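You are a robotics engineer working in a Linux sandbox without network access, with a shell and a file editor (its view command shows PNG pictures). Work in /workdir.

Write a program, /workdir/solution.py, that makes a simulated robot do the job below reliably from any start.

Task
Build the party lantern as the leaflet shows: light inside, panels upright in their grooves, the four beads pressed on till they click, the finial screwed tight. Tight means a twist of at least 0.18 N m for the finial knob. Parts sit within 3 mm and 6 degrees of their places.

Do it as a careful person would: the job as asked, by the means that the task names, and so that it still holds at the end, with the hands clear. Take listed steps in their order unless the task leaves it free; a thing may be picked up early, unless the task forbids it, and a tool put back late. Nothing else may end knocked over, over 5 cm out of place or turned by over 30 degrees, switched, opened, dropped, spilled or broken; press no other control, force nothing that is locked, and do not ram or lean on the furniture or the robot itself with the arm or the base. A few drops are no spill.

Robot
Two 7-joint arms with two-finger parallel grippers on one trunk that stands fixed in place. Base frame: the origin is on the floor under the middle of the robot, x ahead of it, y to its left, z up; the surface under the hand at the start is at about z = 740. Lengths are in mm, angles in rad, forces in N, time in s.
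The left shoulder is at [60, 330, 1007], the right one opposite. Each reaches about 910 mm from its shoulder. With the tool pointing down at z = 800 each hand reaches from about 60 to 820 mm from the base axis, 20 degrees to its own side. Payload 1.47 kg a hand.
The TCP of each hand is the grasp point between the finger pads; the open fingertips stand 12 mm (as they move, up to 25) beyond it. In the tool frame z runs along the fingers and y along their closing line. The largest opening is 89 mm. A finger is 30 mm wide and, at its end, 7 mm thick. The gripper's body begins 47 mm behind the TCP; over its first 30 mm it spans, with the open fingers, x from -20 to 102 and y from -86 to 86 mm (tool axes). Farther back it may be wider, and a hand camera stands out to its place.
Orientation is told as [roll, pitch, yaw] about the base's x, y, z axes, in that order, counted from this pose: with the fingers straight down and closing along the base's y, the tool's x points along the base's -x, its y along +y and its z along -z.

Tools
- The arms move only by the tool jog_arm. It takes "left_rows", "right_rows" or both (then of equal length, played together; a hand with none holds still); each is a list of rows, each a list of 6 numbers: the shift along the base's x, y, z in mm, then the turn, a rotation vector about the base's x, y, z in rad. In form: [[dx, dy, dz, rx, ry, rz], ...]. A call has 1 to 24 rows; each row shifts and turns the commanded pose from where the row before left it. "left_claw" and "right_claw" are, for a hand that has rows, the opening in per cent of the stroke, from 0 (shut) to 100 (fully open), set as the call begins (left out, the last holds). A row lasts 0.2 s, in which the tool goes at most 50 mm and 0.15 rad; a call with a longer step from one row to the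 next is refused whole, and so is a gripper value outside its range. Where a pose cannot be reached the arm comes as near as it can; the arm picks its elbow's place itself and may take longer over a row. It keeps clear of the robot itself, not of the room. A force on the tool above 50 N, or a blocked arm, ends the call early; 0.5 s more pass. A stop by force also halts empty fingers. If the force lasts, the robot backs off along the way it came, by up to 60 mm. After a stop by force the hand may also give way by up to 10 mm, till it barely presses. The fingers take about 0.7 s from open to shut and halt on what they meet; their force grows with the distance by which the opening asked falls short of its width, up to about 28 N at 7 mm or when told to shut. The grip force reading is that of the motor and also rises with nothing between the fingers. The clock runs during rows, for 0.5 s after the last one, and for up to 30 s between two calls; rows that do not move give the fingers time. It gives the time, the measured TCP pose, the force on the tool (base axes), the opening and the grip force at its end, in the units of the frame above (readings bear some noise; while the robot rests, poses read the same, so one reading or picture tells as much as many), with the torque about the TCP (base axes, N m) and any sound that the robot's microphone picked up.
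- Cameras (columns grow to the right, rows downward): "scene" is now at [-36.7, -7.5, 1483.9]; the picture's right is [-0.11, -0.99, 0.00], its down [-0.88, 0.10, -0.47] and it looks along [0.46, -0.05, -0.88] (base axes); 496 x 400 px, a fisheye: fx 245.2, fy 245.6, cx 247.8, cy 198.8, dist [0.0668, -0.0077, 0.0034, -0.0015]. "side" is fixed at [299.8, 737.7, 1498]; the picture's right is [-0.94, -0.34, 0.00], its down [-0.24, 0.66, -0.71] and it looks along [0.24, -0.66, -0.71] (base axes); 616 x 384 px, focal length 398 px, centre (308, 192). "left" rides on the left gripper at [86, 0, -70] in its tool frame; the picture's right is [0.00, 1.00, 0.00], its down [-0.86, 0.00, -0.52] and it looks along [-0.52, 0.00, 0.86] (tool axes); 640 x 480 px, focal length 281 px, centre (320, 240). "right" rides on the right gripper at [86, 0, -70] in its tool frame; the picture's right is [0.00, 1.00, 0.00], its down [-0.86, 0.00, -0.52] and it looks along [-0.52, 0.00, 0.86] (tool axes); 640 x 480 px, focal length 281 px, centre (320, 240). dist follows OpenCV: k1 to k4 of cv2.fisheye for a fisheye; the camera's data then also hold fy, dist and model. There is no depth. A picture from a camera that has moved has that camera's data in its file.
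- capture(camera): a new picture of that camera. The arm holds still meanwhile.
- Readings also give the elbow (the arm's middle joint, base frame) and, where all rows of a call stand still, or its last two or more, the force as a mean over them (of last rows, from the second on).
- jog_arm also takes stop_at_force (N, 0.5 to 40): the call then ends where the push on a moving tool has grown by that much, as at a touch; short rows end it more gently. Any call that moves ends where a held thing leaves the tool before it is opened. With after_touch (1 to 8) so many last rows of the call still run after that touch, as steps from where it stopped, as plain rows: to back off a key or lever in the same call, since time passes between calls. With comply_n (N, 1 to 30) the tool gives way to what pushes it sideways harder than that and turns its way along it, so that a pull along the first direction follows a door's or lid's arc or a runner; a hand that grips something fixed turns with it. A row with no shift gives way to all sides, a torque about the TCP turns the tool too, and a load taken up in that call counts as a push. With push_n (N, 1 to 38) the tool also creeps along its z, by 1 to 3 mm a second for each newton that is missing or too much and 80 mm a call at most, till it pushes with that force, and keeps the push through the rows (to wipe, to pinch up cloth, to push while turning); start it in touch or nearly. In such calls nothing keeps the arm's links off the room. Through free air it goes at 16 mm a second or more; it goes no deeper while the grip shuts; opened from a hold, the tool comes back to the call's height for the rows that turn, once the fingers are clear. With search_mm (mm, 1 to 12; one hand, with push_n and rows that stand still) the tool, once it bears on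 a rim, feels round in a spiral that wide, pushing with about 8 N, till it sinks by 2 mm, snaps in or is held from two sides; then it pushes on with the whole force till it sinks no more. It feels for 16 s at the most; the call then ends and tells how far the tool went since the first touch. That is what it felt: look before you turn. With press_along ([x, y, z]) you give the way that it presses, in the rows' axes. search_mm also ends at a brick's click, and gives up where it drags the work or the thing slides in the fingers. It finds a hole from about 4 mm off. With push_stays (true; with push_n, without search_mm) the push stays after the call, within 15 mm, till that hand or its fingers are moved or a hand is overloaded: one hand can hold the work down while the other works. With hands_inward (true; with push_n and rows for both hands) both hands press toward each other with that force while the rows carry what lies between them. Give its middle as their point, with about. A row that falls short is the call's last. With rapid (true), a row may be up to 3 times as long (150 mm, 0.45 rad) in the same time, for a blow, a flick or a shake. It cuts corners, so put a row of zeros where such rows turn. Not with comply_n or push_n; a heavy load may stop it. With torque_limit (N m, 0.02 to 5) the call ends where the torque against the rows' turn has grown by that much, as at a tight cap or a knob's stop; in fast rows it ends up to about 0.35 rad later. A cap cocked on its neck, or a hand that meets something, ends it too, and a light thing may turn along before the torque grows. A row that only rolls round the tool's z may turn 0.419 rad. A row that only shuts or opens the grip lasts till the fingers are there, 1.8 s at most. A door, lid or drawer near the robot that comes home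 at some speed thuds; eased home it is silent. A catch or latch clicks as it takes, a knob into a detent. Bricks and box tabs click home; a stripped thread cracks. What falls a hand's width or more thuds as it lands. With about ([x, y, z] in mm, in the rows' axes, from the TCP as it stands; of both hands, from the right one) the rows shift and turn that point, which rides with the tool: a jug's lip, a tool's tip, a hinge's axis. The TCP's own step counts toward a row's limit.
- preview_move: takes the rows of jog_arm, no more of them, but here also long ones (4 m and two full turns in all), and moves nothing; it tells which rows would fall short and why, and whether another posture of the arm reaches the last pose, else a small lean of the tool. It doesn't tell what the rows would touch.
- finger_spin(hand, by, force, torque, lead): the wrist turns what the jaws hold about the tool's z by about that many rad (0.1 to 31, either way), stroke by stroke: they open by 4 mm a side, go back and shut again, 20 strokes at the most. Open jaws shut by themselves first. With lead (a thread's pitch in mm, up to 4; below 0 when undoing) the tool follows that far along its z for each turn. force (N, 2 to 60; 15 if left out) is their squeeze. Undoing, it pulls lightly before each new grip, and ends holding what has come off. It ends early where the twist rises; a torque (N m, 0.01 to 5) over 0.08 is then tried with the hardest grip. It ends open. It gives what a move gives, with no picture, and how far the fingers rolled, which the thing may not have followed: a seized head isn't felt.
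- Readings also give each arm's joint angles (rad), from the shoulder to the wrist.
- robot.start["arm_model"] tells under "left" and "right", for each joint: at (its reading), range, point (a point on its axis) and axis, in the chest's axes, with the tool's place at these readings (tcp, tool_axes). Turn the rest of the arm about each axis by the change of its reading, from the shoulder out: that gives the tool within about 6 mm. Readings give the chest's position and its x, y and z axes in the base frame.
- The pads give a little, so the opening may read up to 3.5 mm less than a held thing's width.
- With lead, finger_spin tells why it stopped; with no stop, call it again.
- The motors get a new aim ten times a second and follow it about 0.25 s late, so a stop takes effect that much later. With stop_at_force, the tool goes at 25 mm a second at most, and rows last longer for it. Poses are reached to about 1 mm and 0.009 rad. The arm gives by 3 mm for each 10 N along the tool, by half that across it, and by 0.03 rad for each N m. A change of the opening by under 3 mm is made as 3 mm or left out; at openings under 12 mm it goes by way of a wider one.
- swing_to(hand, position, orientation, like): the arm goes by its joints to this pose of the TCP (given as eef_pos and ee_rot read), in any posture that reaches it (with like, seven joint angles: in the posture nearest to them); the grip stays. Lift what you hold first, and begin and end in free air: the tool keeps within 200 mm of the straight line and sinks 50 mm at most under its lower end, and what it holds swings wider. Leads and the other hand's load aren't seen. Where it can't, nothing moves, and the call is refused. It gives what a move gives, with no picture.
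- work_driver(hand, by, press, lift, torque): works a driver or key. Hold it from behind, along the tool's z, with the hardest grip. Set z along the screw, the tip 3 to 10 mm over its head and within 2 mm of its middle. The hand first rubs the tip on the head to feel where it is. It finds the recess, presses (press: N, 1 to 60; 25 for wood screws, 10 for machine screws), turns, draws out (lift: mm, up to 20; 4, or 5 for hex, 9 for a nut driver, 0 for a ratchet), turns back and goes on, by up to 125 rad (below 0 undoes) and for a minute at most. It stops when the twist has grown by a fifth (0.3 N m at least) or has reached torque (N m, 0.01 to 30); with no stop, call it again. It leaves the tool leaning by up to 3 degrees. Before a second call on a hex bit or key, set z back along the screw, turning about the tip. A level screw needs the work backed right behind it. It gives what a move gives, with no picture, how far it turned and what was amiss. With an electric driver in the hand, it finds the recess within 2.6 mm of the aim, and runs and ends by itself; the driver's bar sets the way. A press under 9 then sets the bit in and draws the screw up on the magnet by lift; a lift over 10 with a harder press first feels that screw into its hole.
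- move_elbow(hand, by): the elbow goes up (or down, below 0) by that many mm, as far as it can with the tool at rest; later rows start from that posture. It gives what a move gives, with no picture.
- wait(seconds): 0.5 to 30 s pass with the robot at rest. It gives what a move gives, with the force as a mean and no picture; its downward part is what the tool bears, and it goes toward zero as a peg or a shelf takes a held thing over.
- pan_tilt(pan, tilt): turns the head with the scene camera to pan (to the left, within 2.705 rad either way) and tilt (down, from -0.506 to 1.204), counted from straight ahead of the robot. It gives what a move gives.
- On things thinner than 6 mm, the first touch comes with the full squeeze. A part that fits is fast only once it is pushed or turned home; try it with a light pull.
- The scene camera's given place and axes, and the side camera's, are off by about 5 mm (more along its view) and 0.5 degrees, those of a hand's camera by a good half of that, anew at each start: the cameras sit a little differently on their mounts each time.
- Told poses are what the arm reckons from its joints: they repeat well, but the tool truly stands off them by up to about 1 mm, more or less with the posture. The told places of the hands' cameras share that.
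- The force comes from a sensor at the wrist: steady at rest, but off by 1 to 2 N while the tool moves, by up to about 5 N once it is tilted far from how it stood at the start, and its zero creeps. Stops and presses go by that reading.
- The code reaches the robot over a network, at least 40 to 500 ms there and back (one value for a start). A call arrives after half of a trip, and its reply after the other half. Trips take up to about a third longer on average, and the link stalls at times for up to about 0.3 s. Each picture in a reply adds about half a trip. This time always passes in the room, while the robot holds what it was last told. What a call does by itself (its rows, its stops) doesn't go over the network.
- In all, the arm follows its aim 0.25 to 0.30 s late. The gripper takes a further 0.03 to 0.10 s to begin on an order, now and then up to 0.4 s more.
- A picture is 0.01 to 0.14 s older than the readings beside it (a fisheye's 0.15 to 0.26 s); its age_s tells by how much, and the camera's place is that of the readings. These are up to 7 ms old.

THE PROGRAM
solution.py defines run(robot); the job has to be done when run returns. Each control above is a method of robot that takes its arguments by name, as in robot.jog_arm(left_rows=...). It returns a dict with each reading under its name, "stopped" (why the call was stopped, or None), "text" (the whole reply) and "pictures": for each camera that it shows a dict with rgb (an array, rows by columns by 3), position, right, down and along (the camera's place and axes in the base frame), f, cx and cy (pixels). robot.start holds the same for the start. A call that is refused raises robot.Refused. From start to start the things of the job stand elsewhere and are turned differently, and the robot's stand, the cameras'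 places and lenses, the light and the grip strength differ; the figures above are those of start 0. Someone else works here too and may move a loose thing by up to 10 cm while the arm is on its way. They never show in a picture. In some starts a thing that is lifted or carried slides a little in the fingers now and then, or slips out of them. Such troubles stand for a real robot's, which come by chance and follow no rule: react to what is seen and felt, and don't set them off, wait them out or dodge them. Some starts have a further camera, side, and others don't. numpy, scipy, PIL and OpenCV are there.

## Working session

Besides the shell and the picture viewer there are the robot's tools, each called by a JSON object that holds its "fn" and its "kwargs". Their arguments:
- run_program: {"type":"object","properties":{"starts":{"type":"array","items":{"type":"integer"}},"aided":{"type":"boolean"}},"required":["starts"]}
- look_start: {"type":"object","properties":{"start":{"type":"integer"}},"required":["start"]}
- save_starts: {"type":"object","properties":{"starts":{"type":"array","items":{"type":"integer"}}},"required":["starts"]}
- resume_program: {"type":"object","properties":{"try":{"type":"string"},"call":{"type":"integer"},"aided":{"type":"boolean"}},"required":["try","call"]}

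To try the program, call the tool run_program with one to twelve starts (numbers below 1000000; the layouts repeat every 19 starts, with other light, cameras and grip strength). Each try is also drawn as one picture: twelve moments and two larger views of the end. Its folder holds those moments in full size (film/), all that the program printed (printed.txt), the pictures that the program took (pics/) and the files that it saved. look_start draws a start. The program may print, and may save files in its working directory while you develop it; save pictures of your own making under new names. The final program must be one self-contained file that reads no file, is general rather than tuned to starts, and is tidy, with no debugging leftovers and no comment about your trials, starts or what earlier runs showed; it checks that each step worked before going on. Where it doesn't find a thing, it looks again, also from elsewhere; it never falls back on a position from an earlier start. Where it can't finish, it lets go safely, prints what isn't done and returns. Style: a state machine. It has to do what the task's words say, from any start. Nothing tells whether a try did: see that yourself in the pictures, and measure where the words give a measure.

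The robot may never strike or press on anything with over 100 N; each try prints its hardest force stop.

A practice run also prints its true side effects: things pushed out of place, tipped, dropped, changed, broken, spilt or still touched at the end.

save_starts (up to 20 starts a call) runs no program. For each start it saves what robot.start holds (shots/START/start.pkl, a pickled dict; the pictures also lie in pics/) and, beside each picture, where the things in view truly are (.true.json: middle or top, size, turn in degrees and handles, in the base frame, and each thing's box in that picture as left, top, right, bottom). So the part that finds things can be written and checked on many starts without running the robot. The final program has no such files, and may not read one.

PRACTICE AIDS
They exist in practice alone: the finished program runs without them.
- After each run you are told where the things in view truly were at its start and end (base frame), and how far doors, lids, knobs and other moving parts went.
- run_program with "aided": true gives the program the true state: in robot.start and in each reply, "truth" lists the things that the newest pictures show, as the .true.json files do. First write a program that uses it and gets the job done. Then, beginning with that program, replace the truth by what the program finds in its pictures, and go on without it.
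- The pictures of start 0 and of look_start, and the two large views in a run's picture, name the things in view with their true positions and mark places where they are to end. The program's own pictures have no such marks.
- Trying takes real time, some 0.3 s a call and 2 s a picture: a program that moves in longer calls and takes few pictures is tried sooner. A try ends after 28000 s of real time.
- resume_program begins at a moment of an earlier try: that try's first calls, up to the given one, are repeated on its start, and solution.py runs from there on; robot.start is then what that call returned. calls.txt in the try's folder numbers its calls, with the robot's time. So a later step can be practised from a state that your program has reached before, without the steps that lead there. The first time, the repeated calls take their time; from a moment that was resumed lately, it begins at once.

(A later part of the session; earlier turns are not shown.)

```bash
cd /workdir && wc -l src/* && cat src/a_head.py src/b_shape.py src/c_parts.py
```

```text
   110 src/a_head.py
   132 src/b_shape.py
   278 src/c_parts.py
   334 src/d_picture.py
   213 src/e_arm.py
   244 src/f_scene.py
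   243 src/g_plan.py
   544 src/h_build.py
    74 src/z_dev.py
  2172 total
"""Builds the party lantern in the order of its leaflet.

The hand cameras find the parts: colour marks give a rough pose, and a fit of the part's
edges gives the exact one.  A state machine (Builder) then takes each part through
choose, approach, grasp, carry, seat, fasten, release and check.

Lengths are in mm and angles in rad.  A pose is a 4x4 matrix; a part's own frame has
its origin in the middle of its foot and z along its axis.
"""
import functools
import heapq
import math
from collections import Counter, namedtuple

import cv2
import numpy as np
from scipy.spatial import ConvexHull
from scipy.spatial.transform import Rotation

# ------------------------------------------------------------------ poses

X, Y, Z = np.eye(3)
DOWN = np.diag([-1.0, 1.0, -1.0])       # the tool's axes with the fingers straight down
QUARTER, HALF, FULL = math.pi / 2, math.pi, 2 * math.pi


def unit(v):
    return np.asarray(v, float) / (np.linalg.norm(v) + 1e-12)


def turn(vector):
    return cv2.Rodrigues(np.asarray(vector, float))[0]


def turn_of(matrix):
    return Rotation.from_matrix(matrix).as_rotvec()


def pose(position=(0, 0, 0), axes=None):
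    result = np.eye(4)
    result[:3, 3] = position
    if axes is not None:
        result[:3, :3] = axes
    return result


def inverse(p):
    return pose(-p[:3, :3].T @ p[:3, 3], p[:3, :3].T)


def apply(p, points):
    return np.asarray(points, float) @ p[:3, :3].T + p[:3, 3]


def shifted(p, shift):
    return pose(p[:3, 3] + shift, p[:3, :3])


def nudged(p, step, axes=np.eye(3)):
    """The pose shifted by step[:3] and turned about its origin by step[3:6], both in axes."""
    return pose(p[:3, 3] + axes @ step[:3], turn(axes @ step[3:6]) @ p[:3, :3])


def step_between(a, b):
    """The shift and the turn, in the base's axes, that take the pose a to b."""
    return np.r_[b[:3, 3] - a[:3, 3], turn_of(b[:3, :3] @ a[:3, :3].T)]


def gap_between(a, b):
    """How far apart two poses are: a distance and an angle."""
    step = step_between(a, b)
    return np.linalg.norm(step[:3]), np.linalg.norm(step[3:])


def raised(p, height):
    return shifted(p, Z * height)


def upright(position, yaw=0.0):
    return pose(position, turn(Z * yaw))


def yaw_of(p):
    return np.arctan2(p[..., 1, 0] - p[..., 0, 1], p[..., 0, 0] + p[..., 1, 1])


def tilt_of(p):
    return math.acos(np.clip(p[2, 2], -1, 1))


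def rotation_onto(a, b):
    """The least turn that takes the direction a to b."""
    return unit(np.cross(a, b)) * math.acos(np.clip(unit(a) @ unit(b), -1, 1))


def wrap(angle, period=FULL):
    return (angle + period / 2) % period - period / 2


def heading(angle):
    return np.array([math.cos(angle), math.sin(angle), 0.0])


def apart(a, b):
    """The level distance of two poses."""
    return float(np.linalg.norm(a[:2, 3] - b[:2, 3]))


def ramp(value, zero, one):
    return np.clip((value - zero) / (one - zero), 0, 1)


# ------------------------------------------------------------------ shapes

TONES = ("red", "green", "gold", "brown", "white", "paper", "dark", "gleam")
CORNERS = ((1, 1), (-1, 1), (-1, -1), (1, -1))


def box(x, y, z):
    return [(i, j, k) for i in x for j in y for k in z]


def square(half, z, centre=(0, 0)):
    return [(centre[0] + i * half, centre[1] + j * half, z) for i, j in CORNERS]


def circle(radius, z, centre=(0, 0), sides=24):
    return [(centre[0] + radius * math.cos(a), centre[1] + radius * math.sin(a), z)
            for a in np.arange(sides) * FULL / sides]


def turned(profile, centre=(0, 0), sides=24):
    return [point for radius, z in profile for point in circle(radius, z, centre, sides)]


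def spaced(a, b, spacing):
    count = max(1, round(np.linalg.norm(b - a) / spacing))
    return a + (np.arange(count)[:, None] + 0.5) / count * (b - a)


class Shape:
    """Convex solids, and sample points on those of their edges that a picture can show."""

    def __init__(self, spacing=2.0):
        self.spacing = spacing
        self.hulls, self.planes, self.tones = [], [], []
        self.edges = np.zeros((0, 14))      # point, tangent, two face normals, tone, is a rim
        self.wire = np.zeros((0, 3))        # points on all edges, for clearances

    def edge(self, a, b, first, second, tone, rim, keep):
        rest = np.r_[unit(b - a), first, second, TONES.index(tone), rim]
        rows = [np.r_[point, rest] for point in spaced(a, b, self.spacing) if keep(point)]
        self.edges = np.vstack([self.edges, *rows])

    def solid(self, points, tone, keep=lambda point: True):
        """Adds the convex hull of the points; keep(point) tells which of its edges show."""
        hull = ConvexHull(np.asarray(points, float))
        self.hulls.append(hull.points[hull.vertices])
        self.planes.append(np.unique(hull.equations.round(5), axis=0))
        self.tones.append(tone)
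        wire = [self.wire, self.hulls[-1]]
        for face, others in enumerate(hull.neighbors):
            for corner, other in enumerate(others):
                first, second = hull.equations[face, :3], hull.equations[other, :3]
                if other > face and first @ second < 0.99999:
                    a, b = hull.points[np.delete(hull.simplices[face], corner)]
                    wire.append(spaced(a, b, 2 * self.spacing))
                    if keep:
                        self.edge(a, b, first, second, tone, False, keep)
        self.wire = np.vstack(wire)
        return self

    def rim(self, loop, face, tone, keep=lambda point: True):
        """Adds the rim of a face: anticlockwise about its normal for a hole, else clockwise."""
        loop = np.asarray(loop, float)
        for a, b in zip(loop, np.roll(loop, -1, axis=0)):
            self.edge(a, b, face, unit(np.cross(face, b - a)), tone, True, keep)
        return self

    def add(self, other, at):
        axes = at[:3, :3]
        self.hulls += [apply(at, hull) for hull in other.hulls]
        for planes in other.planes:
            normals = planes[:, :3] @ axes.T
            self.planes.append(np.c_[normals, planes[:, 3] - normals @ at[:3, 3]])
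        self.tones += other.tones
        vectors = (other.edges[:, 3:12].reshape(-1, 3) @ axes.T).reshape(-1, 9)
        self.edges = np.vstack([self.edges, np.c_[apply(at, other.edges[:, :3]), vectors, other.edges[:, 12:]]])
        self.wire = np.vstack([self.wire, apply(at, other.wire)])
        return self

    def finish(self):
        corners = np.vstack(self.hulls)
        self.corners = corners[ConvexHull(corners).vertices]
        self.low, self.high = corners.min(0), corners.max(0)
        self.middle = (self.low + self.high) / 2
        self.balls = [(h.mean(0), np.linalg.norm(h - h.mean(0), axis=1).max()) for h in self.hulls]
        self.wire = self.wire[np.unique(np.round(self.wire / 2), axis=0, return_index=True)[1]]
        return self

    def hides(self, eye, points):
        """Which of the points lie behind this shape as seen from the eye (own frame)."""
        hidden = np.zeros(len(points), bool)
        rays = points - eye
        squares = (rays * rays).sum(1)
        for planes, (centre, radius) in zip(self.planes, self.balls):
            along = np.clip(rays @ (centre - eye) / squares, 0, 1)
            near = np.linalg.norm(eye + along[:, None] * rays - centre, axis=1) < radius
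            near = np.flatnonzero(near & ~hidden)
            if len(near):
                rate = rays[near] @ planes[:, :3].T
                rate[np.abs(rate) < 1e-9] = 1e-9
                hit = -(planes[:, :3] @ eye + planes[:, 3]) / rate
                enter = np.where(rate < 0, hit, 0).max(1)
                leave = np.where(rate > 0, hit, 1).min(1)
                hidden[near] = enter < leave
        return hidden

    def distance(self, points, limit):
        """How near the points (own frame) come at the least, up to limit; below 0 inside."""
        points = points[((points > self.low - limit) & (points < self.high + limit)).all(1)]
        if not len(points):
            return limit
        return min(limit, min((points @ p[:, :3].T + p[:, 3]).max(1).min() for p in self.planes))


def joined(bodies):
    """One shape made of (shape, pose) pairs."""
    whole = Shape()
    for shape, at in bodies:
        whole.add(shape, at)
    return whole.finish()


def clearance(shape, at, other, there, limit):
    """The room between two shapes, up to limit."""
    to_other = inverse(there) @ at
    corners = apply(to_other, shape.corners)
    if (corners.min(0) > other.high + limit).any() or (corners.max(0) < other.low - limit).any():
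        return limit
    return min(other.distance(apply(to_other, shape.wire), limit),
               shape.distance(apply(inverse(to_other), other.wire), limit))


# ------------------------------------------------------------------ the hand

STROKE = 89.0
MOUNT = pose((86.3, 0, -70.2), turn(Y * -0.5438) @ turn(Z * QUARTER))       # the camera's told pose on the tool


def tip_reach(opening):
    """How far the fingertips stand beyond the TCP."""
    return math.sqrt(55.0 ** 2 - (opening / 2 - 9.0) ** 2) - 30.04


def finger_shape():
    """The finger on the tool's +y side, with the middle of its pad's end at the origin."""
    def slab(half, faces, end, radius, back):
        arc = [(half - radius + radius * math.cos(a), end - radius + radius * math.sin(a))
               for a in np.linspace(0, QUARTER, 4)] + [(half, back)]
        return [(side * x, y, z) for x, z in arc for side in (-1, 1) for y in faces]

    shape = Shape(1.0)
    shape.solid(slab(14.8, (0, 3.7), -0.9, 3, -39), "dark", lambda p: p[2] > -35)
    shape.solid(slab(16, (3.7, 7), 0.4, 4, -40), "dark", lambda p: p[2] > -17)
    shape.solid(box((-8, 8), (7, 12.5), (-40, -9)), "dark", None)
    shape.solid(box((-17, 17), (2, 20), (-58, -41)), "dark", None)
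    return shape.finish()


def palm_shape():
    """The gripper's body with its camera and the wrist."""
    shape = Shape(3.0)
    shape.solid(box((-22, 22), (-52, 52), (-47,)) + box((-37, 37), (-52, 52), (-150,)), "white", None)
    shape.solid(box((-57, -30), (-17, 17), (-125, -80)), "dark", None)
    shape.solid(box((72, 105), (-14, 14), (-100, -78)) + box((90, 96), (-14, 14), (-65,)), "dark", None)
    shape.solid(box((72,), (-8, 8), (-100, -85)) + box((37,), (-8, 8), (-132, -115)), "dark", None)
    shape.solid(turned([(42, -150), (48, -290)], sides=8), "white", None)
    return shape.finish()


FINGER, PALM = finger_shape(), palm_shape()
LINK = Shape(3.0).solid(box((-16, 16), (2, 20), (-44,)) + box((-16, 16), (45,), (-60, -85))
                        + box((-16, 16), (8,), (-85,)), "dark", None).finish()
CUFF = Shape(20.0).solid(box((-29, 29), (-52, 52), (-60, -46.5)), "white", None).finish()     # the palm's edge, in view
FOREARM = Shape(8.0).solid(turned([(55, -45), (55, 350)], sides=8), "white", None).finish()


def finger_poses(tool, opening):
    return [tool @ upright((0, side * opening / 2, tip_reach(opening)), QUARTER * (1 - side))
            for side in (1, -1)]


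def hand_bodies(tool, opening):
    """The two fingers, then the rest of the hand, as (shape, pose) pairs."""
    fingers = finger_poses(tool, opening)
    return [(shape, at) for shape in (FINGER, LINK) for at in fingers] + [(PALM, tool)]


@functools.lru_cache(maxsize=None)
def hand_shapes(opening):
    """The fingers as one shape and the rest of the hand as another, in the tool's frame."""
    bodies = hand_bodies(np.eye(4), opening)
    return joined(bodies[:2]), joined(bodies[2:])


# ------------------------------------------------------------------ the kit

TABLE, MAT = 740.0, 749.0               # levels
PLATE, ROD_TOP = 20.0, 146.0            # heights in the lantern's base
RODS = [(55.0 * i, 55.0 * j) for i, j in CORNERS]


def base_shape():
    shape = Shape(3.0).solid(square(75, 0) + square(75, PLATE), "brown", None)
    shape.rim(square(75, PLATE)[::-1], Z, "brown")
    for rod in RODS:
        shape.solid(turned([(2.5, PLATE), (2.5, ROD_TOP - 2), (1.2, ROD_TOP)], rod, 12), "gold",
                    lambda p: p[2] > PLATE + 5)
        shape.rim(square(10.3, PLATE, rod), Z, "brown")
    return shape.solid(turned([(23.9, PLATE), (23.9, PLATE + 5.6)]), "gold").finish()


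def light_shape():
    shape = Shape(2.0).solid(turned([(19, 0), (19, 28), (18.3, 28.7), (16.5, 29)]), "white")
    shape.rim(circle(16.1, 29), Z, "white")
    flame = turned([(3.3, 32.3), (4.1, 34.8), (3.5, 39.3), (0.6, 46.3)], sides=12)
    return shape.solid(flame, "gold", lambda p: p[2] > 32.8).finish()


def post_shape():
    shape = Shape(2.0).solid(square(6, 0) + square(6, 110), "red", None)
    for i, j in CORNERS:
        shape.solid(box((2.7 * i, 10 * i), (2.7 * j, 10 * j), (0, 110)), "red",
                    lambda p: abs(p[:2]).max() > 6.5 and 0 < p[2] < 110)
    quarter = np.array([(10, 10), (10, 2.7), (6, 2.7), (6, -2.7), (10, -2.7)], float)
    outline = np.vstack([quarter @ turn(Z * k * QUARTER)[:2, :2] for k in range(4)])
    shape.rim(np.c_[outline, np.full(20, 110)], Z, "gleam").rim(circle(3.05, 110, sides=12), Z, "gleam")
    for k in range(4):
        side = upright((0, 0, 0), k * QUARTER)
        for left in (-10, 2.7):
            face = apply(side, [(10, left, 0), (10, left, 110), (10, left + 7.3, 110), (10, left + 7.3, 0)])
            shape.rim(face, side[:3, 0], "red", lambda p: p[2] < 0.1)
    return shape.rim(np.c_[outline[::-1], np.zeros(20)], -Z, "gleam").finish()


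def panel_shape():
    shape = Shape(1.0).solid(box((-48, 48), (-2, 2), (0, 101)), "gold", lambda p: p[2] < 101 or abs(p[0]) < 48)
    top = [(48 * i, 2 * j, 101) for i, j in CORNERS[::-1]]
    return shape.rim(top, Z, "gleam", lambda p: abs(p[0]) > 47.9).finish()


def frame_shape():
    shape = Shape(3.0)
    for side in (1, -1):
        shape.solid(box((35.3 * side, 72 * side), (-72, 72), (0, 12)), "brown", None)
        shape.solid(box((-35.3, 35.3), (35.3 * side, 72 * side), (0, 12)), "brown", None)
    shape.rim(square(71.9, 12)[::-1], Z, "brown").rim(square(35.3, 12), Z, "brown")
    for rod in RODS:
        shape.rim(circle(3.5, 12, rod, 12), Z, "brown")
    return shape.finish()


def bead_shape():
    return Shape(1.5).solid(turned([(9, 0), (9, 15), (6.4, 18.6), (2.5, 20.8)]), "gold").finish()


def large_roof_shape():
    shape = Shape(2.5)
    shape.solid(square(66, 33) + square(66, 36.6) + square(38, 45), "green", None)
    shape.solid(square(38, 45) + square(18, 56), "green", None)
    shape.rim(square(66, 36.6)[::-1], Z, "green", lambda p: abs(p[:2]).min() < 62)
    shape.solid(square(18, 56) + square(18, 76), "red", lambda p: p[2] > 59)
    shape.solid(square(5, 76) + square(5, 90) + square(3, 96), "red", lambda p: 77 < p[2] < 95.9)
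    shape.solid(turned([(2.5, 96), (2.5, 109), (1.8, 110)], sides=12), "gold", lambda p: p[2] > 97)
    shape.solid(square(32, 0) + square(39.5, 7.5) + square(39.5, 33), "red", None)
    return shape.finish()


def small_roof_shape():
    shape = Shape(2.0).solid(square(40, 0) + square(40, 2.7) + square(11, 12), "green", None)
    shape.rim(square(40, 2.7)[::-1], Z, "green", lambda p: abs(p[:2]).min() < 36)
    shape.solid(square(11, 12) + square(11, 26), "red", lambda p: p[2] > 15)
    return shape.rim(square(5.5, 26), Z, "red").finish()


def finial_shape():
    shape = Shape(1.5)
    shape.solid(turned([(10.4, 0), (12.9, 3.2), (12.9, 13.4), (9.6, 16.7), (6.3, 19)]), "gold", lambda p: p[2] < 18.9)
    shape.solid(turned([(6.3, 19), (8.3, 23.9), (5.7, 30.1), (0.6, 35)]), "gold", lambda p: p[2] > 19.1)
    return shape.finish()


def marks(tone, points, weight=1.0):
    """Points at which a thing shows the tone or, with a weight below 0, doesn't."""
    return [(*point, TONES.index(tone), weight) for point in points]


def border(half, z, along):
    """Points on the sides of a square."""
    return [p for t in along for p in ((half, t, z), (-half, t, z), (t, half, z), (t, -half, z))]


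def column(heights, x=0.0, y=0.0):
    return [(x, y, z) for z in heights]


def lying(radius, middle, axis=Y):
    """The pose of a part that lies on its side."""
    return pose(Z * radius, turn(axis * QUARTER)) @ pose(-Z * middle)


class Kind:
    """A sort of thing.

    period is the turn about its axis after which it looks the same (0 if it is round).
    Its marks within core of the middle show however it is turned.  rests are the poses
    in which it can stand or lie, each with the headings that differ.
    """

    def __init__(self, name, shape, period, core, signs, count=1, side=None, headings=None):
        self.name, self.shape, self.period, self.core, self.count = name, shape, period, core, count
        self.marks = np.array(signs, float)
        if headings is None:
            headings = np.arange(0, period or 0.1, QUARTER / 12)
        self.rests = [(np.eye(4), headings)]
        if side is not None:
            self.rests.append((side, np.arange(0, FULL, FULL / (48 if period else 12))))

    def ways_to_lie(self, middle):
        """Poses with its middle at this point: upright, and on its side, level or slanting."""
        turns = [turn(Z * yaw) @ turn(Y * tilt) for tilt in (1.15, QUARTER, 2.0) for yaw in np.arange(16) * FULL / 16]
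        return [pose(middle, axes) @ pose(-self.shape.middle) for axes in [np.eye(3), *turns]]

    def twins(self, at):
        """The poses that look the same as this one."""
        if not self.period and tilt_of(at) > 0.1:
            at = self.nearest(at, pose(axes=turn(rotation_onto(Z, at[:3, 2]))
                                       @ turn(Z * math.atan2(at[1, 2], at[0, 2]))))
        return [at @ upright((0, 0, 0), yaw) for yaw in np.arange(0, FULL - 0.01, self.period or FULL / 24)]

    def nearest(self, at, like):
        """Of the poses that look the same as at, the one that is turned most like the other."""
        yaw = yaw_of(inverse(at) @ like)
        return at @ upright((0, 0, 0), yaw - wrap(yaw, self.period) if self.period else yaw)


BASE = Kind("base", base_shape(), QUARTER, 70,
            marks("brown", circle(66, PLATE, sides=8) + border(69, PLATE, (-68, -35, 35)))
            + marks("gold", circle(23, 25, sides=6) + [(*rod, z) for rod in RODS for z in (60, 100, 138)])
            + marks("brown", border(86, PLATE, (-60, 0, 60)), -0.4))
LIGHT = Kind("light", light_shape(), 0, 15,
             marks("white", circle(14, 28, sides=8) + circle(12, 16, sides=4)) + marks("gold", column((36, 39)), 2)
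             + marks("white", circle(32, 22, sides=8), -1), side=lying(19, 15))
POST = Kind("post", post_shape(), QUARTER, 10,
            marks("red", column((6, 25, 45, 55, 65, 85)) + square(7, 109) + square(7, 4))
            + marks("red", circle(20, 108, sides=8), -0.5), count=4, side=lying(10, 55))
PANEL = Kind("panel", panel_shape(), HALF, 5,
             marks("gold", [(x, 0, 99) for x in range(-44, 45, 11)] + column((40, 60, 80), 45)
                   + column((40, 60, 80), -45)) + marks("gold", [(-58, 0, 99), (58, 0, 99)], -1), count=4)
FRAME = Kind("top frame", frame_shape(), QUARTER, 62,
             marks("brown", circle(61, 12, sides=8) + border(67, 12, (-66, -35, 35)) + border(41, 12, (-40, 0)))
             + marks("brown", border(82, 12, (-60, 0, 60)) + square(20, 12), -0.7))
BEAD = Kind("bead", bead_shape(), 0, 12,
            marks("gold", circle(6, 11, sides=6) + column((4, 17))) + marks("gold", circle(19, 10, sides=10), -0.7),
            count=4, side=lying(9, 10))
LARGE_ROOF = Kind("large roof", large_roof_shape(), QUARTER, 60,
                  marks("green", border(59, 38, (-45, 0, 45)) + border(42, 44, (0,))) + marks("red", square(11, 75))
                  + marks("green", border(76, 36, (-55, 0, 55)), -0.7))
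SMALL_ROOF = Kind("small roof", small_roof_shape(), QUARTER, 36,
                  marks("green", border(33, 4, (-22, 0, 22))) + marks("red", square(7, 24))
                  + marks("green", border(50, 3, (-32, 0, 32)), -0.7))
FINIAL = Kind("finial", finial_shape(), 0, 12,
              marks("gold", circle(10, 8, sides=6) + column((3, 14, 22, 26, 29)))
              + marks("gold", circle(24, 8, sides=10), -0.5), side=lying(12.9, 8))
KNOBS = (BEAD, FINIAL)      # these two may be taken for each other

# The posts stand on a row of pins on the mat and the panels in a row of racks beside them.
# The mat's frame has its origin under the first pin.
MAT_MIDDLE, MAT_HALF, MAT_CORNER = np.array([90.0, -155.0]), np.array([159.5, 379.0]), 18.0
STORED = ([(POST, upright((60.0 * k, 0, 0))) for k in range(4)]
          + [(PANEL, upright((60.0 * k, 130, 0), QUARTER)) for k in range(4)])
HOLDERS = {POST: Shape().solid(square(2, 0) + square(2, 26), "dark", None).finish(),
           PANEL: Shape().solid(box((-49, 49), (-11, 11), (0, 19)), "dark", None).finish()}
STORE = Kind("rows of posts and panels", joined((kind.shape, at) for kind, at in STORED), FULL, 10,
             [(*apply(at, mark[:3]), *mark[3:]) for kind, at in STORED for mark in kind.marks],
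             headings=np.arange(-0.6, 0.61, 0.025))
LEAFLET = Kind("leaflet", Shape(5.0).solid(box((-8, 180), (-220, 220), (0,)) + box((-8,), (-220, 220), (15,))
                                           + box((152, 180), (-220, 220), (272,)), "paper", None).finish(), FULL, 30,
               marks("paper", [(x, y, 10 + 1.56 * x) for x in (4, 20, 50) for y in np.linspace(-195, 195, 9)])
               + marks("paper", [(-16, y, 0) for y in np.linspace(-195, 195, 14)]
                       + [(x, y, 10 + 1.56 * x) for x in (4, 20) for y in (-235, 235)], -1),
               headings=np.arange(-0.6, 0.61, 0.04))


# The steps of the leaflet, each with the part's place in the base's frame, and for each
# kind the heights above its place at which it passes a rim; the first has to be met exactly.
Step = namedtuple("Step", "kind place")
FRAME_FOOT, ROOF_FOOT = 122.0, 126.5
STEPS = ([Step(LIGHT, upright(Z * PLATE))]
         + [Step(POST, upright((*rod, FRAME_FOOT - 110))) for rod in RODS]
         + [Step(PANEL, upright(55 * heading(k * QUARTER) + Z * PLATE, (k + 1) * QUARTER)) for k in range(4)]
         + [Step(FRAME, upright(Z * FRAME_FOOT))]
         + [Step(BEAD, upright((*rod, FRAME_FOOT + 12.7))) for rod in RODS]
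         + [Step(LARGE_ROOF, upright(Z * ROOF_FOOT)), Step(SMALL_ROOF, upright(Z * (ROOF_FOOT + 76))),
            Step(FINIAL, upright(Z * (ROOF_FOOT + 102)))])
RIMS = {LIGHT: (5.6,), POST: (134, 8), PANEL: (102, 126), FRAME: (24,), BEAD: (11, 6), LARGE_ROOF: (7.5,),
        SMALL_ROOF: (34, 20, 14), FINIAL: (8,)}

# How a part is taken: the fingers close along its y to this width, on one of the points
# touches (the best first), which lies bite behind their tips.
Grip = namedtuple("Grip", "width bite touches")
GRIPS = {LIGHT: Grip(38, 11, [(0, 0, 20)]),
         POST: Grip(20, 16, [(0, 0, 94)]),
         PANEL: Grip(4, 18, [(x, 0, z) for z in (70, 86) for x in (0, -20, 20)]),
         FRAME: Grip(36.7, 6, [(0, -53.65, 7)]),
         BEAD: Grip(18, 7, [(0, 0, 9.5)]),
         LARGE_ROOF: Grip(36, 9, [(0, 0, 68)]),
         SMALL_ROOF: Grip(22, 6.5, [(0, 0, 21)]),
         FINIAL: Grip(25.8, 7.5, [(0, 0, 10)])}
```

```bash
cd /workdir && cat src/d_picture.py src/e_arm.py
```

```text
# ------------------------------------------------------------------ pictures

def tones_of(rgb):
    """How well each colour fits each of TONES, from 0 to 1, along a new first axis."""
    red, green, blue = (rgb[..., k] + 6.0 for k in range(3))
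    a, b = np.log(red / green), np.log(green / blue)
    pale = ramp(a + b, 0.56, 0.4) * ramp(a, -0.15, -0.05)
    return np.stack([
        ramp(a, 0.6, 0.9) * ramp(a - b, 0.2, 0.5),
        ramp(a, 0.0, -0.3),
        ramp(b, 0.62, 0.92) * ramp(a, 0.85, 0.62),
        ramp(a - b, 0.04, 0.2) * ramp(a, 1.0, 0.75) * ramp(a, 0.15, 0.28) * ramp(green, 150, 120),
        pale * ramp(green, 85, 125),
        pale * ramp(green, 40, 60) * ramp(green, 235, 210),
        ramp(red, 125, 85) * ramp(np.abs(a) + np.abs(b), 0.6, 0.35),
        np.ones_like(a)])       # a gleaming face mirrors any colour


class Picture:
    """A hand camera's picture with the tool's pose and the fingers' opening at that moment."""

    def __init__(self, shot, tool, mount, opening):
        self.rgb = np.asarray(shot["rgb"], np.float32)
        self.focal = float(shot["f"])
        self.centre = np.array([shot["cx"], shot["cy"]], float) - 0.5
        self.size = np.array(self.rgb.shape[1::-1])
        self.tool, self.mount, self.opening = tool, mount, opening
        self._tones = None

    @property
    def camera(self):
        return self.tool @ self.mount

    @property
    def tones(self):
        """The maps of TONES, each widened by a pixel."""
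        if self._tones is None:
            maps = tones_of(cv2.GaussianBlur(self.rgb, (0, 0), 0.9))
            self._tones = np.array([cv2.dilate(m, np.ones((3, 3))) for m in maps], np.float16)
        return self._tones

    def pixels(self, local):
        """The pixels of points given in the camera's frame."""
        return self.centre + self.focal * local[..., :2] / np.maximum(local[..., 2:], 1.0)

    def shows(self, pixels, margin=3):
        return ((pixels >= margin) & (pixels <= self.size - 1 - margin)).all(-1)

    def hand(self):
        """The parts of the hand that are in the camera's view."""
        return [*hand_bodies(self.tool, self.opening)[:4], (CUFF, self.tool)]


def visible_edges(picture, shape, at, others):
    """The edge samples of the shape that the picture should show, with pixels and outward normals."""
    to_camera = inverse(picture.camera) @ at
    eye = inverse(to_camera)[:3, 3]
    edges = shape.edges
    view = eye - edges[:, :3]
    view /= np.linalg.norm(view, axis=1, keepdims=True)
    first, second = (view * edges[:, 6:9]).sum(1), (view * edges[:, 9:12]).sum(1)
    rim = edges[:, 13] > 0
    edges = edges[np.where(rim, first > 0.15, first * second < 0)]
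    rim = edges[:, 13:] > 0
    local = apply(to_camera, edges[:, :3])
    pixels = picture.pixels(local)
    outward = np.where(rim, edges[:, 9:12], edges[:, 6:9] + edges[:, 9:12])
    tangents = picture.pixels(apply(to_camera, edges[:, :3] + 0.1 * edges[:, 3:6])) - pixels
    lengths = np.linalg.norm(tangents, axis=1)
    normals = tangents[:, ::-1] * (1, -1) / (lengths[:, None] + 1e-9)
    side = picture.pixels(apply(to_camera, edges[:, :3] + 0.1 * outward)) - pixels
    normals *= np.sign((normals * side).sum(1))[:, None]
    good = picture.shows(pixels) & (local[:, 2] > 20) & (lengths * local[:, 2] > 0.02 * picture.focal)
    lifted = edges[:, :3] + 0.3 * np.where(rim, edges[:, 6:9], outward)
    good[good] = ~shape.hides(eye, lifted[good])
    for other, there in others:
        if good.any():
            to_other = inverse(there) @ at
            good[good] = ~other.hides(apply(to_other, eye), apply(to_other, edges[good, :3]))
    chosen = np.flatnonzero(good)
    cells = np.round(pixels[chosen] / 2).astype(int) @ (1, 4096)
    chosen = chosen[np.unique(cells, return_index=True)[1]]
    return edges[chosen], pixels[chosen], normals[chosen]


def edge_profiles(picture, edges, pixels, normals, reach):
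    """Steps along each edge's normal, with the colour's slope there and how clear an edge it is (0 to 1)."""
    steps = np.arange(-reach - 3, reach + 3.1, 0.5)
    profile = 0
    for side in (-1.0, 0.0, 1.0):
        spots = (pixels[:, None] + steps[None, :, None] * normals[:, None]
                 + side * (normals[:, ::-1] * (1, -1))[:, None]).astype(np.float32)
        profile = profile + cv2.remap(picture.rgb, spots[..., 0], spots[..., 1], cv2.INTER_LINEAR,
                                      borderMode=cv2.BORDER_REPLICATE) / 3
    tone = tones_of(profile)[edges[:, 12].astype(int), np.arange(len(edges))]

    def mean(values, shifts):
        return sum(values[:, 5 + k:len(steps) - 5 + k] for k in shifts) / len(shifts)

    inside, outside = mean(tone, (-2, -3, -4, -5)), mean(tone, (2, 3, 4, 5))
    before, after = mean(profile, (-1, -2)), mean(profile, (1, 2))
    slope = np.linalg.norm((after - before) * (0.55, 0.75, 0.37), axis=2)
    contrast = np.linalg.norm(np.log((after + 12) / (before + 12)), axis=2)
    clear = (0.15 + 0.85 * inside) * contrast / (contrast + 0.25) * (0.55 + 0.45 * (inside - outside))
    peak = np.zeros_like(slope, bool)
    peak[:, 1:-1] = (slope[:, 1:-1] >= slope[:, :-2]) & (slope[:, 1:-1] > slope[:, 2:])
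    return steps[5:-5], slope, clear * peak


def find_edges(picture, edges, pixels, normals, reach):
    """Seeks each edge along its normal; gives how far off it lies and how clear it is."""
    places, slope, clear = edge_profiles(picture, edges, pixels, normals, reach)
    rows = np.arange(len(edges))
    best = (clear * np.exp(-0.5 * (places / reach) ** 2)).argmax(1).clip(1, len(places) - 2)
    left, top, right = (slope[rows, best + k] for k in (-1, 0, 1))
    fine = 0.25 * (left - right) / np.minimum(left - 2 * top + right, -1e-6)
    return places[best] + fine.clip(-0.25, 0.25), clear[rows, best]


def level_scores(picture, shape, at, others, poses):
    """For each of many poses near at, how well the edges that run across the picture show there."""
    edges, pixels, normals = visible_edges(picture, shape, at, others)
    level = np.flatnonzero(np.abs(normals[:, 1]) > 0.8)
    if len(level) < 4:
        return np.zeros(len(poses))
    edges, pixels, normals = (item[level[::len(level) // 30 + 1]] for item in (edges, pixels, normals))
    places, _, clear = edge_profiles(picture, edges, pixels, normals, 110)
    clear = cv2.dilate(np.float32(ramp(clear, 0.02, 0.2)), np.ones((1, 5)))
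    views = inverse(picture.camera) @ poses
    local = np.einsum("nij,mj->nmi", views[:, :3, :3], edges[:, :3]) + views[:, None, :3, 3]
    steps = 2 * (((picture.pixels(local) - pixels) * normals).sum(2) - places[0])
    return clear[np.arange(len(edges)), steps.round().astype(int).clip(0, len(places) - 1)].mean(1)


class Match:
    """The edges of one shape as they were found in one picture."""

    def __init__(self, picture, shape, at, others, reach):
        edges, pixels, self.normals = visible_edges(picture, shape, at, others)
        self.picture, self.points = picture, edges[:, :3]
        self.off, clear = np.zeros((2, 0))
        if len(edges):
            self.off, clear = find_edges(picture, edges, pixels, self.normals, reach)
        self.found = pixels + self.off[:, None] * self.normals
        self.weights = ramp(clear, 0.04, 0.3)

    def misses(self, to_camera):
        return ((self.picture.pixels(apply(to_camera, self.points)) - self.found) * self.normals).sum(1)


def solve(misses, weights, start, spread, scale, rounds=3):
    """Robust least squares for parameters that are expected within spread of zero."""
    values = np.array(start, float)
    probes = np.diag(np.minimum(spread, 1.0) * 1e-3)
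    for _ in range(rounds):
        now = misses(values)
        slopes = np.array([(misses(values + p) - now) / p.sum() for p in probes]).T * spread
        firm = weights / (1 + (now / scale) ** 2)
        normal = slopes.T @ (slopes * firm[:, None]) + np.eye(len(values))
        values = values - spread * np.linalg.solve(normal, slopes.T @ (firm * now) + values / spread)
    return values


def support_of(misses, weights):
    """The share of the edge samples that were found where they belong."""
    return float((ramp(np.abs(misses), 1.4, 0.5) * ramp(weights, 0, 0.3)).sum() / (len(misses) + 3))


class Fit:
    """A shape's pose fitted to pictures.

    spread tells how far each of its three shifts and three turns (in axes, about its
    middle) may be from the guess; others are the bodies that may hide it.
    """

    def __init__(self, shape, guess, pictures, spread, others=(), axes=np.eye(3), reaches=(8, 5, 3, 2)):
        spread = np.r_[spread, 0.2]         # the last: how much too large things look, in pixels
        values = np.zeros(7)
        start, back = guess @ pose(shape.middle), pose(-shape.middle)
        views = [inverse(picture.camera) for picture in pictures]

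        def placed(v):
            return nudged(start, v, axes) @ back

        def misses(v):
            at = placed(v)
            return np.concatenate([m.misses(view @ at) for m, view in zip(matches, views)]) + v[6]

        for reach in reaches:
            matches = [Match(p, shape, placed(values), [*others, *p.hand()], reach) for p in pictures]
            weights = np.concatenate([m.weights for m in matches])
            values = solve(misses, weights, values, spread, 0.3 * reach)
        self.pose, self.count = placed(values), len(weights)
        self.support = support_of(misses(values), weights)
        level = np.concatenate([np.abs(m.normals[:, 1]) > 0.6 for m in matches])
        self.level_support = support_of(misses(values)[level], 0.3 * weights[level])   # clear edges across the picture


def calibrate(pictures, base):
    """Fits the camera's mount to the open fingers and to views of the base from several sides.

    The pictures get the new mount.  Gives the base's pose and the least support of any picture.
    """
    told = pictures[0].mount
    spread = np.array([4, 4, 6, 0.008, 0.008, 0.008, 6, 6, 0.7, 0.001, 0.001, 0.05, 0.2])
    values = np.zeros(len(spread))
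    sights = [(picture, BASE.shape, None) for picture in pictures]
    sights += [(picture, FINGER, at) for picture in pictures for at in finger_poses(picture.tool, picture.opening)]

    def adopt(v):
        for picture in pictures:
            picture.mount = nudged(told, v, told[:3, :3])
        return [nudged(base, v[6:]) if at is None else at for _, _, at in sights]

    def misses(v):
        return [m.misses(inverse(m.picture.camera) @ at) + v[12] for m, at in zip(matches, adopt(v))]

    for used, reaches in ((sights[:len(pictures)], (18, 14, 10, 6, 4)), (sights, (9, 7, 5, 4, 3, 2, 2))):
        for reach in reaches:
            matches = [Match(picture, shape, at, [] if shape is FINGER else picture.hand(), reach)
                       for (picture, shape, _), at in zip(used, adopt(values))]
            weights = np.concatenate([m.weights for m in matches])
            values = solve(lambda v: np.concatenate(misses(v)), weights, values, spread, 0.3 * reach, 2)
    supports = [support_of(miss, m.weights) for miss, m in zip(misses(values), matches)]
    return nudged(base, values[6:]), min(supports[:len(pictures)] + [np.mean(supports[len(pictures):])])


def outlines(picture, to_camera, shape):
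    """The outline in the picture, the depth and the tone of each of the shape's solids."""
    solids = [(apply(to_camera, hull), tone) for hull, tone in zip(shape.hulls, shape.tones)]
    return [(cv2.convexHull(picture.pixels(local).round().astype(np.int32)), float(local[:, 2].mean()), tone)
            for local, tone in solids if local[:, 2].min() > 5]


class Evidence:
    """What pictures say for a kind of thing at a place, leaving out what known bodies explain."""

    def __init__(self, pictures, bodies):
        self.views = [(p, inverse(p.camera), *self.cover(p, [*bodies, *p.hand()])) for p in pictures]

    @staticmethod
    def cover(picture, bodies):
        """For each pixel, the depth and the tone of the nearest known solid."""
        depth = np.full(picture.rgb.shape[:2], np.inf, np.float32)
        tones = np.full(picture.rgb.shape[:2], -1, np.int16)
        to_camera = inverse(picture.camera)
        solids = [solid for shape, at in bodies for solid in outlines(picture, to_camera @ at, shape)]
        for outline, distance, tone in sorted(solids, key=lambda solid: -solid[1]):
            for layer, value in ((depth, distance), (tones, TONES.index(tone))):
                cv2.fillConvexPoly(layer, outline, value)
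                cv2.polylines(layer, [outline], True, value, 3)
        return depth, tones

    def scores(self, signs, spots):
        """For each spot, how well the marks show around it (up to 1), and in how many views."""
        tones, weights = signs[:, 3].astype(int), signs[:, 4]
        shown, seen = np.zeros((2, len(spots), len(signs)), np.float32)
        for picture, to_camera, depth, covering in self.views:
            local = apply(to_camera, spots)[:, None] + signs[:, :3] @ to_camera[:3, :3].T
            pixels = picture.pixels(local)
            valid = picture.shows(pixels) & (local[..., 2] > 30) & (local[..., 2] < 620)
            u, v = np.moveaxis((pixels * valid[..., None]).round().astype(int), -1, 0)
            valid &= (depth[v, u] > local[..., 2]) & (covering[v, u] != tones)
            shown += picture.tones[tones, v, u] * valid
            seen += valid
        own, foreign = np.maximum(weights, 0), np.minimum(weights, 0)
        score = shown @ own / (seen @ own + 0.15 * own.sum())
        score += shown @ foreign / (seen @ (weights < 0) + 1)
        return score, seen @ own / own.sum()

    def score(self, kind, at):
        signs = np.c_[kind.marks[:, :3] @ at[:3, :3].T, kind.marks[:, 3:]]
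        score, views = self.scores(signs, at[None, :3, 3])
        return float(score[0]), float(views[0])

    def search(self, kind, spots, least=0.4, most=6):
        """Rough poses of the kind resting on some of the spots, the likeliest first."""
        found = []
        for rest, headings in kind.rests:
            signs = np.c_[apply(rest, kind.marks[:, :3]), kind.marks[:, 3:]]
            core = self.scores(signs[(signs[:, 4] > 0) & (np.hypot(*signs[:, :2].T) <= kind.core)], spots)[0]
            likely = spots[np.argsort(-core)[:min(1500, int((core > 0.3).sum()))]]
            table = np.array([self.scores(np.c_[signs[:, :3] @ turn(Z * yaw).T, signs[:, 3:]], likely)[0]
                              for yaw in headings])
            found += [(table[k, i], upright(likely[i], headings[k]) @ rest, likely[i])
                      for i, k in enumerate(table.argmax(0)) if table[k, i] > least]
        best = []
        for score, at, spot in sorted(found, key=lambda item: -item[0]):
            if len(best) < most and all(np.linalg.norm(spot - other) > 14 for _, other in best):
                best.append((at, spot))
        return [at for at, _ in best]


class Patches:
    """The patch of gold around a point in each picture, leaving out what known bodies explain."""

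    def __init__(self, evidence, point):
        self.views, gold = [], TONES.index("gold")
        for picture, to_camera, depth, covering in evidence.views:
            local = apply(to_camera, point)
            centre, reach = picture.pixels(local), 44 * picture.focal / max(local[2], 30)
            if 30 < local[2] < 480 and picture.shows(centre, reach / 2):
                low = np.maximum(centre - reach, 0).astype(np.int32)
                crop = np.s_[low[1]:int(centre[1] + reach), low[0]:int(centre[0] + reach)]
                free = (depth[crop] > local[2]) & (covering[crop] != gold)
                labels = cv2.connectedComponents(np.uint8((picture.tones[gold][crop] > 0.5) & free))[1]
                near = np.hypot(*(np.indices(free.shape).T - (centre - low)[::-1]).T) < reach / 5
                patch = np.isin(labels, labels[near & (labels > 0)])
                if patch.any():
                    self.views.append((picture, to_camera, low, free, patch))

    def compare(self, shape, at):
        """How alike the shape's outlines and the patches are (0 to 1), and the shift that centres it on them."""
        likeness, slopes, misses = [], [np.diag([0.05, 0.05, 0.3])], [np.zeros(3)]
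        for picture, to_camera, low, free, patch in self.views:
            drawn = np.zeros(free.shape, np.uint8)
            for outline, _, _ in outlines(picture, to_camera @ at, shape):
                cv2.fillConvexPoly(drawn, outline - low, 1)
            drawn = (drawn > 0) & free
            likeness.append((drawn & patch).sum() / (drawn | patch).sum())
            if drawn.any():
                local = apply(to_camera @ at, shape.middle)
                miss = (np.argwhere(patch).mean(0) - np.argwhere(drawn).mean(0))[::-1] * local[2] / picture.focal
                firm = likeness[-1] + 0.1
                slopes.append(firm * (to_camera[:2, :3] - np.outer(local[:2] / local[2], to_camera[2, :3])))
                misses.append(firm * miss)
        return np.mean(likeness or [0.0]), np.linalg.lstsq(np.vstack(slopes), np.concatenate(misses), rcond=None)[0]

    def centred(self, shape, at):
        for _ in range(2):
            at = shifted(at, self.compare(shape, at)[1])
        return at


# ------------------------------------------------------------------ the arms

class Trouble(Exception):
    """Something did not go as planned."""


def camera_of(shot):
    left, _, right = np.linalg.svd(np.c_[shot["right"], shot["down"], shot["along"]])
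    return pose(shot["position"], left @ right)


def lean_of(tool):
    """The turn that takes straight down to the tool's z."""
    return rotation_onto(-Z, tool[:3, 2])


class Arm:
    """One arm with its gripper and camera.  tool is the measured pose and aim the commanded one."""

    WRIST, OFFSET, UPPER, LOWER = 247.0, 76.0, 298.0, 351.0     # lengths of its links
    FOLDED, SPAN = 145.0, 644.0                                 # from the shoulder to the forearm's end
    EASY = (0.05, -0.72, -0.44, 2.23, -0.28, 1.58)              # its joints when parked, but for the last
    PACE, SPIN = 45.0, 0.14                                     # the longest row
    GRAIN = np.array([0.55] * 3 + [0.006] * 3)                  # how nearly a pose can be reached

    def __init__(self, robot, side):
        self.robot, self.side, self.sign = robot, side, 1 if side == "left" else -1
        self.shoulder = np.array([60.0, 330.0 * self.sign, 1007.0])
        self.load, self.clicked = [], False     # load: the held shape, with its pose in the tool's frame
        self.mount = MOUNT
        told = camera_of(robot.start["pictures"][side]) @ inverse(MOUNT)
        self.offset = told[:3, 3] - robot.start[f"{side}_eef_pos"]      # from the readings to the camera's places
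        self.read(robot.start)
        self.aim = self.tool

    def read(self, reply):
        axes = Rotation.from_euler("xyz", reply[f"{self.side}_ee_rot"]).as_matrix() @ DOWN
        self.tool = pose(reply[f"{self.side}_eef_pos"] + self.offset, axes)
        self.opening = float(reply[f"{self.side}_opening"])
        self.force = np.array(reply[f"{self.side}_wrist_force"], float)
        self.torque = np.array(reply[f"{self.side}_ft_torque"], float)
        first, *_, last = self.sign * np.array(reply[f"{self.side}_joint angles"])
        self.twist = last + wrap(self.twist_of(self.tool) - last)
        self.wound = abs(first + self.bearing(self.tool)) > 1.6     # the shoulder creeps round from move to move
        self.stopped, self.text = reply.get("stopped"), reply.get("text", "")
        self.listen(reply)

    def listen(self, reply):
        self.clicked |= any(sound in str(reply.get("heard")) for sound in ("snap", "click"))

    def picture(self, shot):
        return Picture(shot, camera_of(shot) @ inverse(MOUNT), self.mount, self.opening)

    def look(self):
        reply = self.robot.capture(camera=self.side)
        picture = self.picture(reply["pictures"][self.side])
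        self.listen(reply)
        self.offset = self.offset + 0.2 * np.clip(picture.tool[:3, 3] - self.tool[:3, 3], -0.5, 0.5)
        self.tool = picture.tool
        return picture

    # ---- what the arm can reach

    def pivot(self, tool):
        """Where the forearm ends, counted from the shoulder."""
        axis = tool[:3, 2]
        wrist = tool[:3, 3] - self.WRIST * axis - self.shoulder
        return wrist - self.OFFSET * unit(wrist - (wrist @ axis) * axis)

    def span(self, tool):
        return float(np.linalg.norm(self.pivot(tool)))

    def forearm(self, tool):
        """The forearm's pose, with the elbow up."""
        pivot = self.pivot(tool)
        span = np.linalg.norm(pivot)
        bend = math.acos(np.clip((span ** 2 + self.LOWER ** 2 - self.UPPER ** 2) / (2 * span * self.LOWER), -1, 1))
        along = turn(unit(np.cross(-pivot, Z)) * bend) @ -pivot
        return pose(self.shoulder + pivot, turn(rotation_onto(Z, along)))

    def bearing(self, tool):
        x, y, _ = tool[:3, 3] - self.WRIST * tool[:3, 2] - self.shoulder
        return math.atan2(y, x)

    def twist_of(self, tool):
        """The roll of the wrist, 0 with the camera away from the shoulder; it ends short of a half turn."""
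        return wrap(yaw_of(tool[:3, :3] @ DOWN) - self.bearing(tool) - HALF)

    def posed(self, position, twist, lean=np.zeros(3)):
        yaw = twist + HALF + self.bearing(pose(position, turn(lean) @ DOWN))
        return pose(position, turn(lean) @ turn(Z * yaw) @ DOWN)

    def parking(self):
        """A pose out of the way."""
        return self.posed(np.array([300.0, 500.0 * self.sign, 1090.0]), np.clip(self.twist, -2, 2))

    def within_reach(self, tool):
        """The pose, drawn in toward the shoulder as far as need be."""
        for _ in range(100):
            if self.span(tool) <= self.SPAN:
                break
            tool = shifted(tool, -4 * heading(self.bearing(tool)))
        return tool

    def strain(self, tool):
        """How awkward a pose is; infinite if it is out of reach."""
        span, twist = self.span(tool), self.twist_of(tool)
        if not self.FOLDED < span <= self.SPAN:
            return math.inf
        return float(2 * ramp(span, 590, self.SPAN) ** 2 + 2 * ramp(span, 220, 100) + 4 * ramp(abs(twist), 2.0, 3.0)
                     + 0.15 * abs(twist - self.twist) + 3 * np.linalg.norm(lean_of(tool))
                     + 8 * ramp(-self.sign * tool[1, 3], 80, 480))

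    def sweep(self, start, goal, twist, count=None):
        """Poses from start, where the wrist has this twist, to goal, without rolling through its stop."""
        first = np.r_[start[:3, 3], twist + wrap(self.twist_of(start) - twist), lean_of(start)]
        change = np.r_[goal[:3, 3], self.twist_of(goal), lean_of(goal)] - first
        if count is None:
            roll = change[3] + wrap(self.bearing(goal) - self.bearing(start))
            angle = np.linalg.norm(np.r_[roll, change[4:]])
            count = math.ceil(max(np.linalg.norm(change[:3]) / self.PACE, angle / self.SPIN, 0.9) * 1.1)
        return [self.posed(v[:3], v[3], v[4:]) for v in first + np.arange(1, count + 1)[:, None] / count * change]

    def can_follow(self, way):
        rows = [step_between(a, b).tolist() for a, b in zip([self.aim, *way], way)]
        return "fall short" not in self.robot.preview_move(**{f"{self.side}_rows": rows})["text"]

    # ---- moving

    def jog(self, rows, opening=None, **options):
        if opening is not None:
            options[f"{self.side}_claw"] = min(100.0, 100.0 * opening / STROKE)
        self.read(self.robot.jog_arm(**{f"{self.side}_rows": [list(map(float, row)) for row in rows]}, **options))
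        for row in rows:
            self.aim = nudged(self.aim, row)
        off = step_between(self.aim, self.tool)
        self.aim = nudged(self.aim, off * (np.abs(off) > 3 * self.GRAIN))
        if self.stopped or "push_n" in options:
            self.aim = self.tool

    def follow(self, way, opening=None, **options):
        """Takes the tool through the poses; a repeated pose is a pause.  Gives whether it was stopped."""
        rows = []
        for a, b in zip([self.aim, *way], way):
            step = step_between(a, b)
            count = math.ceil(max(np.linalg.norm(step[:3]) / 49, np.linalg.norm(step[3:]) / 0.148, 0.9))
            rows += [step / count] * count
        for first in range(0, len(rows), 24):
            self.jog(rows[first:first + 24], opening, **options)
            if self.stopped:
                return True
        return False

    def move(self, way, opening=None):
        """Follows a way through free air and makes sure of its last pose."""
        for part in (way, way[-1:]):
            if self.follow(part, opening):
                raise Trouble(f"the {self.side} arm was stopped: {self.stopped}")
            distance, angle = gap_between(self.tool, way[-1])
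            if distance < 2.5 and angle < 0.02:
                return
        if distance > 6 or angle > 0.06:
            raise Trouble(f"the {self.side} arm fell short of its pose")

    def swing_to_parking(self):
        """Goes to the parking pose by the joints, which undoes what they have crept."""
        goal = self.parking()
        self.read(self.robot.swing_to(hand=self.side, position=goal[:3, 3].tolist(),
                                      orientation=[0.0, 0.0, float(yaw_of(goal[:3, :3] @ DOWN))],
                                      like=[*self.EASY, float(self.sign * self.twist_of(goal) + 0.33)]))
        self.aim = self.tool

    def rise(self, opening=None):
        """Lifts the hand off the work."""
        goal = self.within_reach(raised(self.aim, 55))
        self.follow([raised(self.aim, 15), goal], opening)
        if gap_between(self.tool, goal)[0] > 4:         # a push leaves the aim deeper than the tool
            self.follow([goal])

    def settle(self, held, goal, slack):
        """Trims the tool's pose till the held part is at the goal."""
        for _ in range(4):
            error = step_between(self.tool @ held, goal)
            error *= np.abs(error) > self.GRAIN * (1, 1, 3, 1, 1, 1) * slack
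            if not error.any():
                return
            self.follow([nudged(self.aim @ held, error) @ inverse(held)])

    def lower(self, depth, force, careful=()):
        """Goes straight down till it touches, slowly at the end and around the careful depths."""
        depths, done = [], 0.0
        while done < depth:
            ahead = min(d - done for d in (*careful, depth) if d + 4 > done)
            done = min(depth, done + np.clip(ahead - 6, 2, 40))
            depths.append(done)
        return self.follow([raised(self.aim, -d) for d in depths], stop_at_force=force)

    def creep(self, depth, force):
        """Goes straight down till it touches, so slowly that it hardly presses harder than that."""
        return self.follow([raised(self.aim, -d) for d in np.arange(1, max(depth, 1) + 1)], stop_at_force=force)

    def press(self, force, seconds, **options):
        """Pushes straight down with this force."""
        self.jog(np.zeros((round(seconds / 0.2), 6)), push_n=force, press_along=[0, 0, -1], **options)

    def set_fingers(self, opening):
        self.jog(np.zeros((1, 6)), opening)

    def spin(self, angle, **options):
        self.read(self.robot.finger_spin(hand=self.side, by=angle, **options))
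        self.aim = self.tool
```

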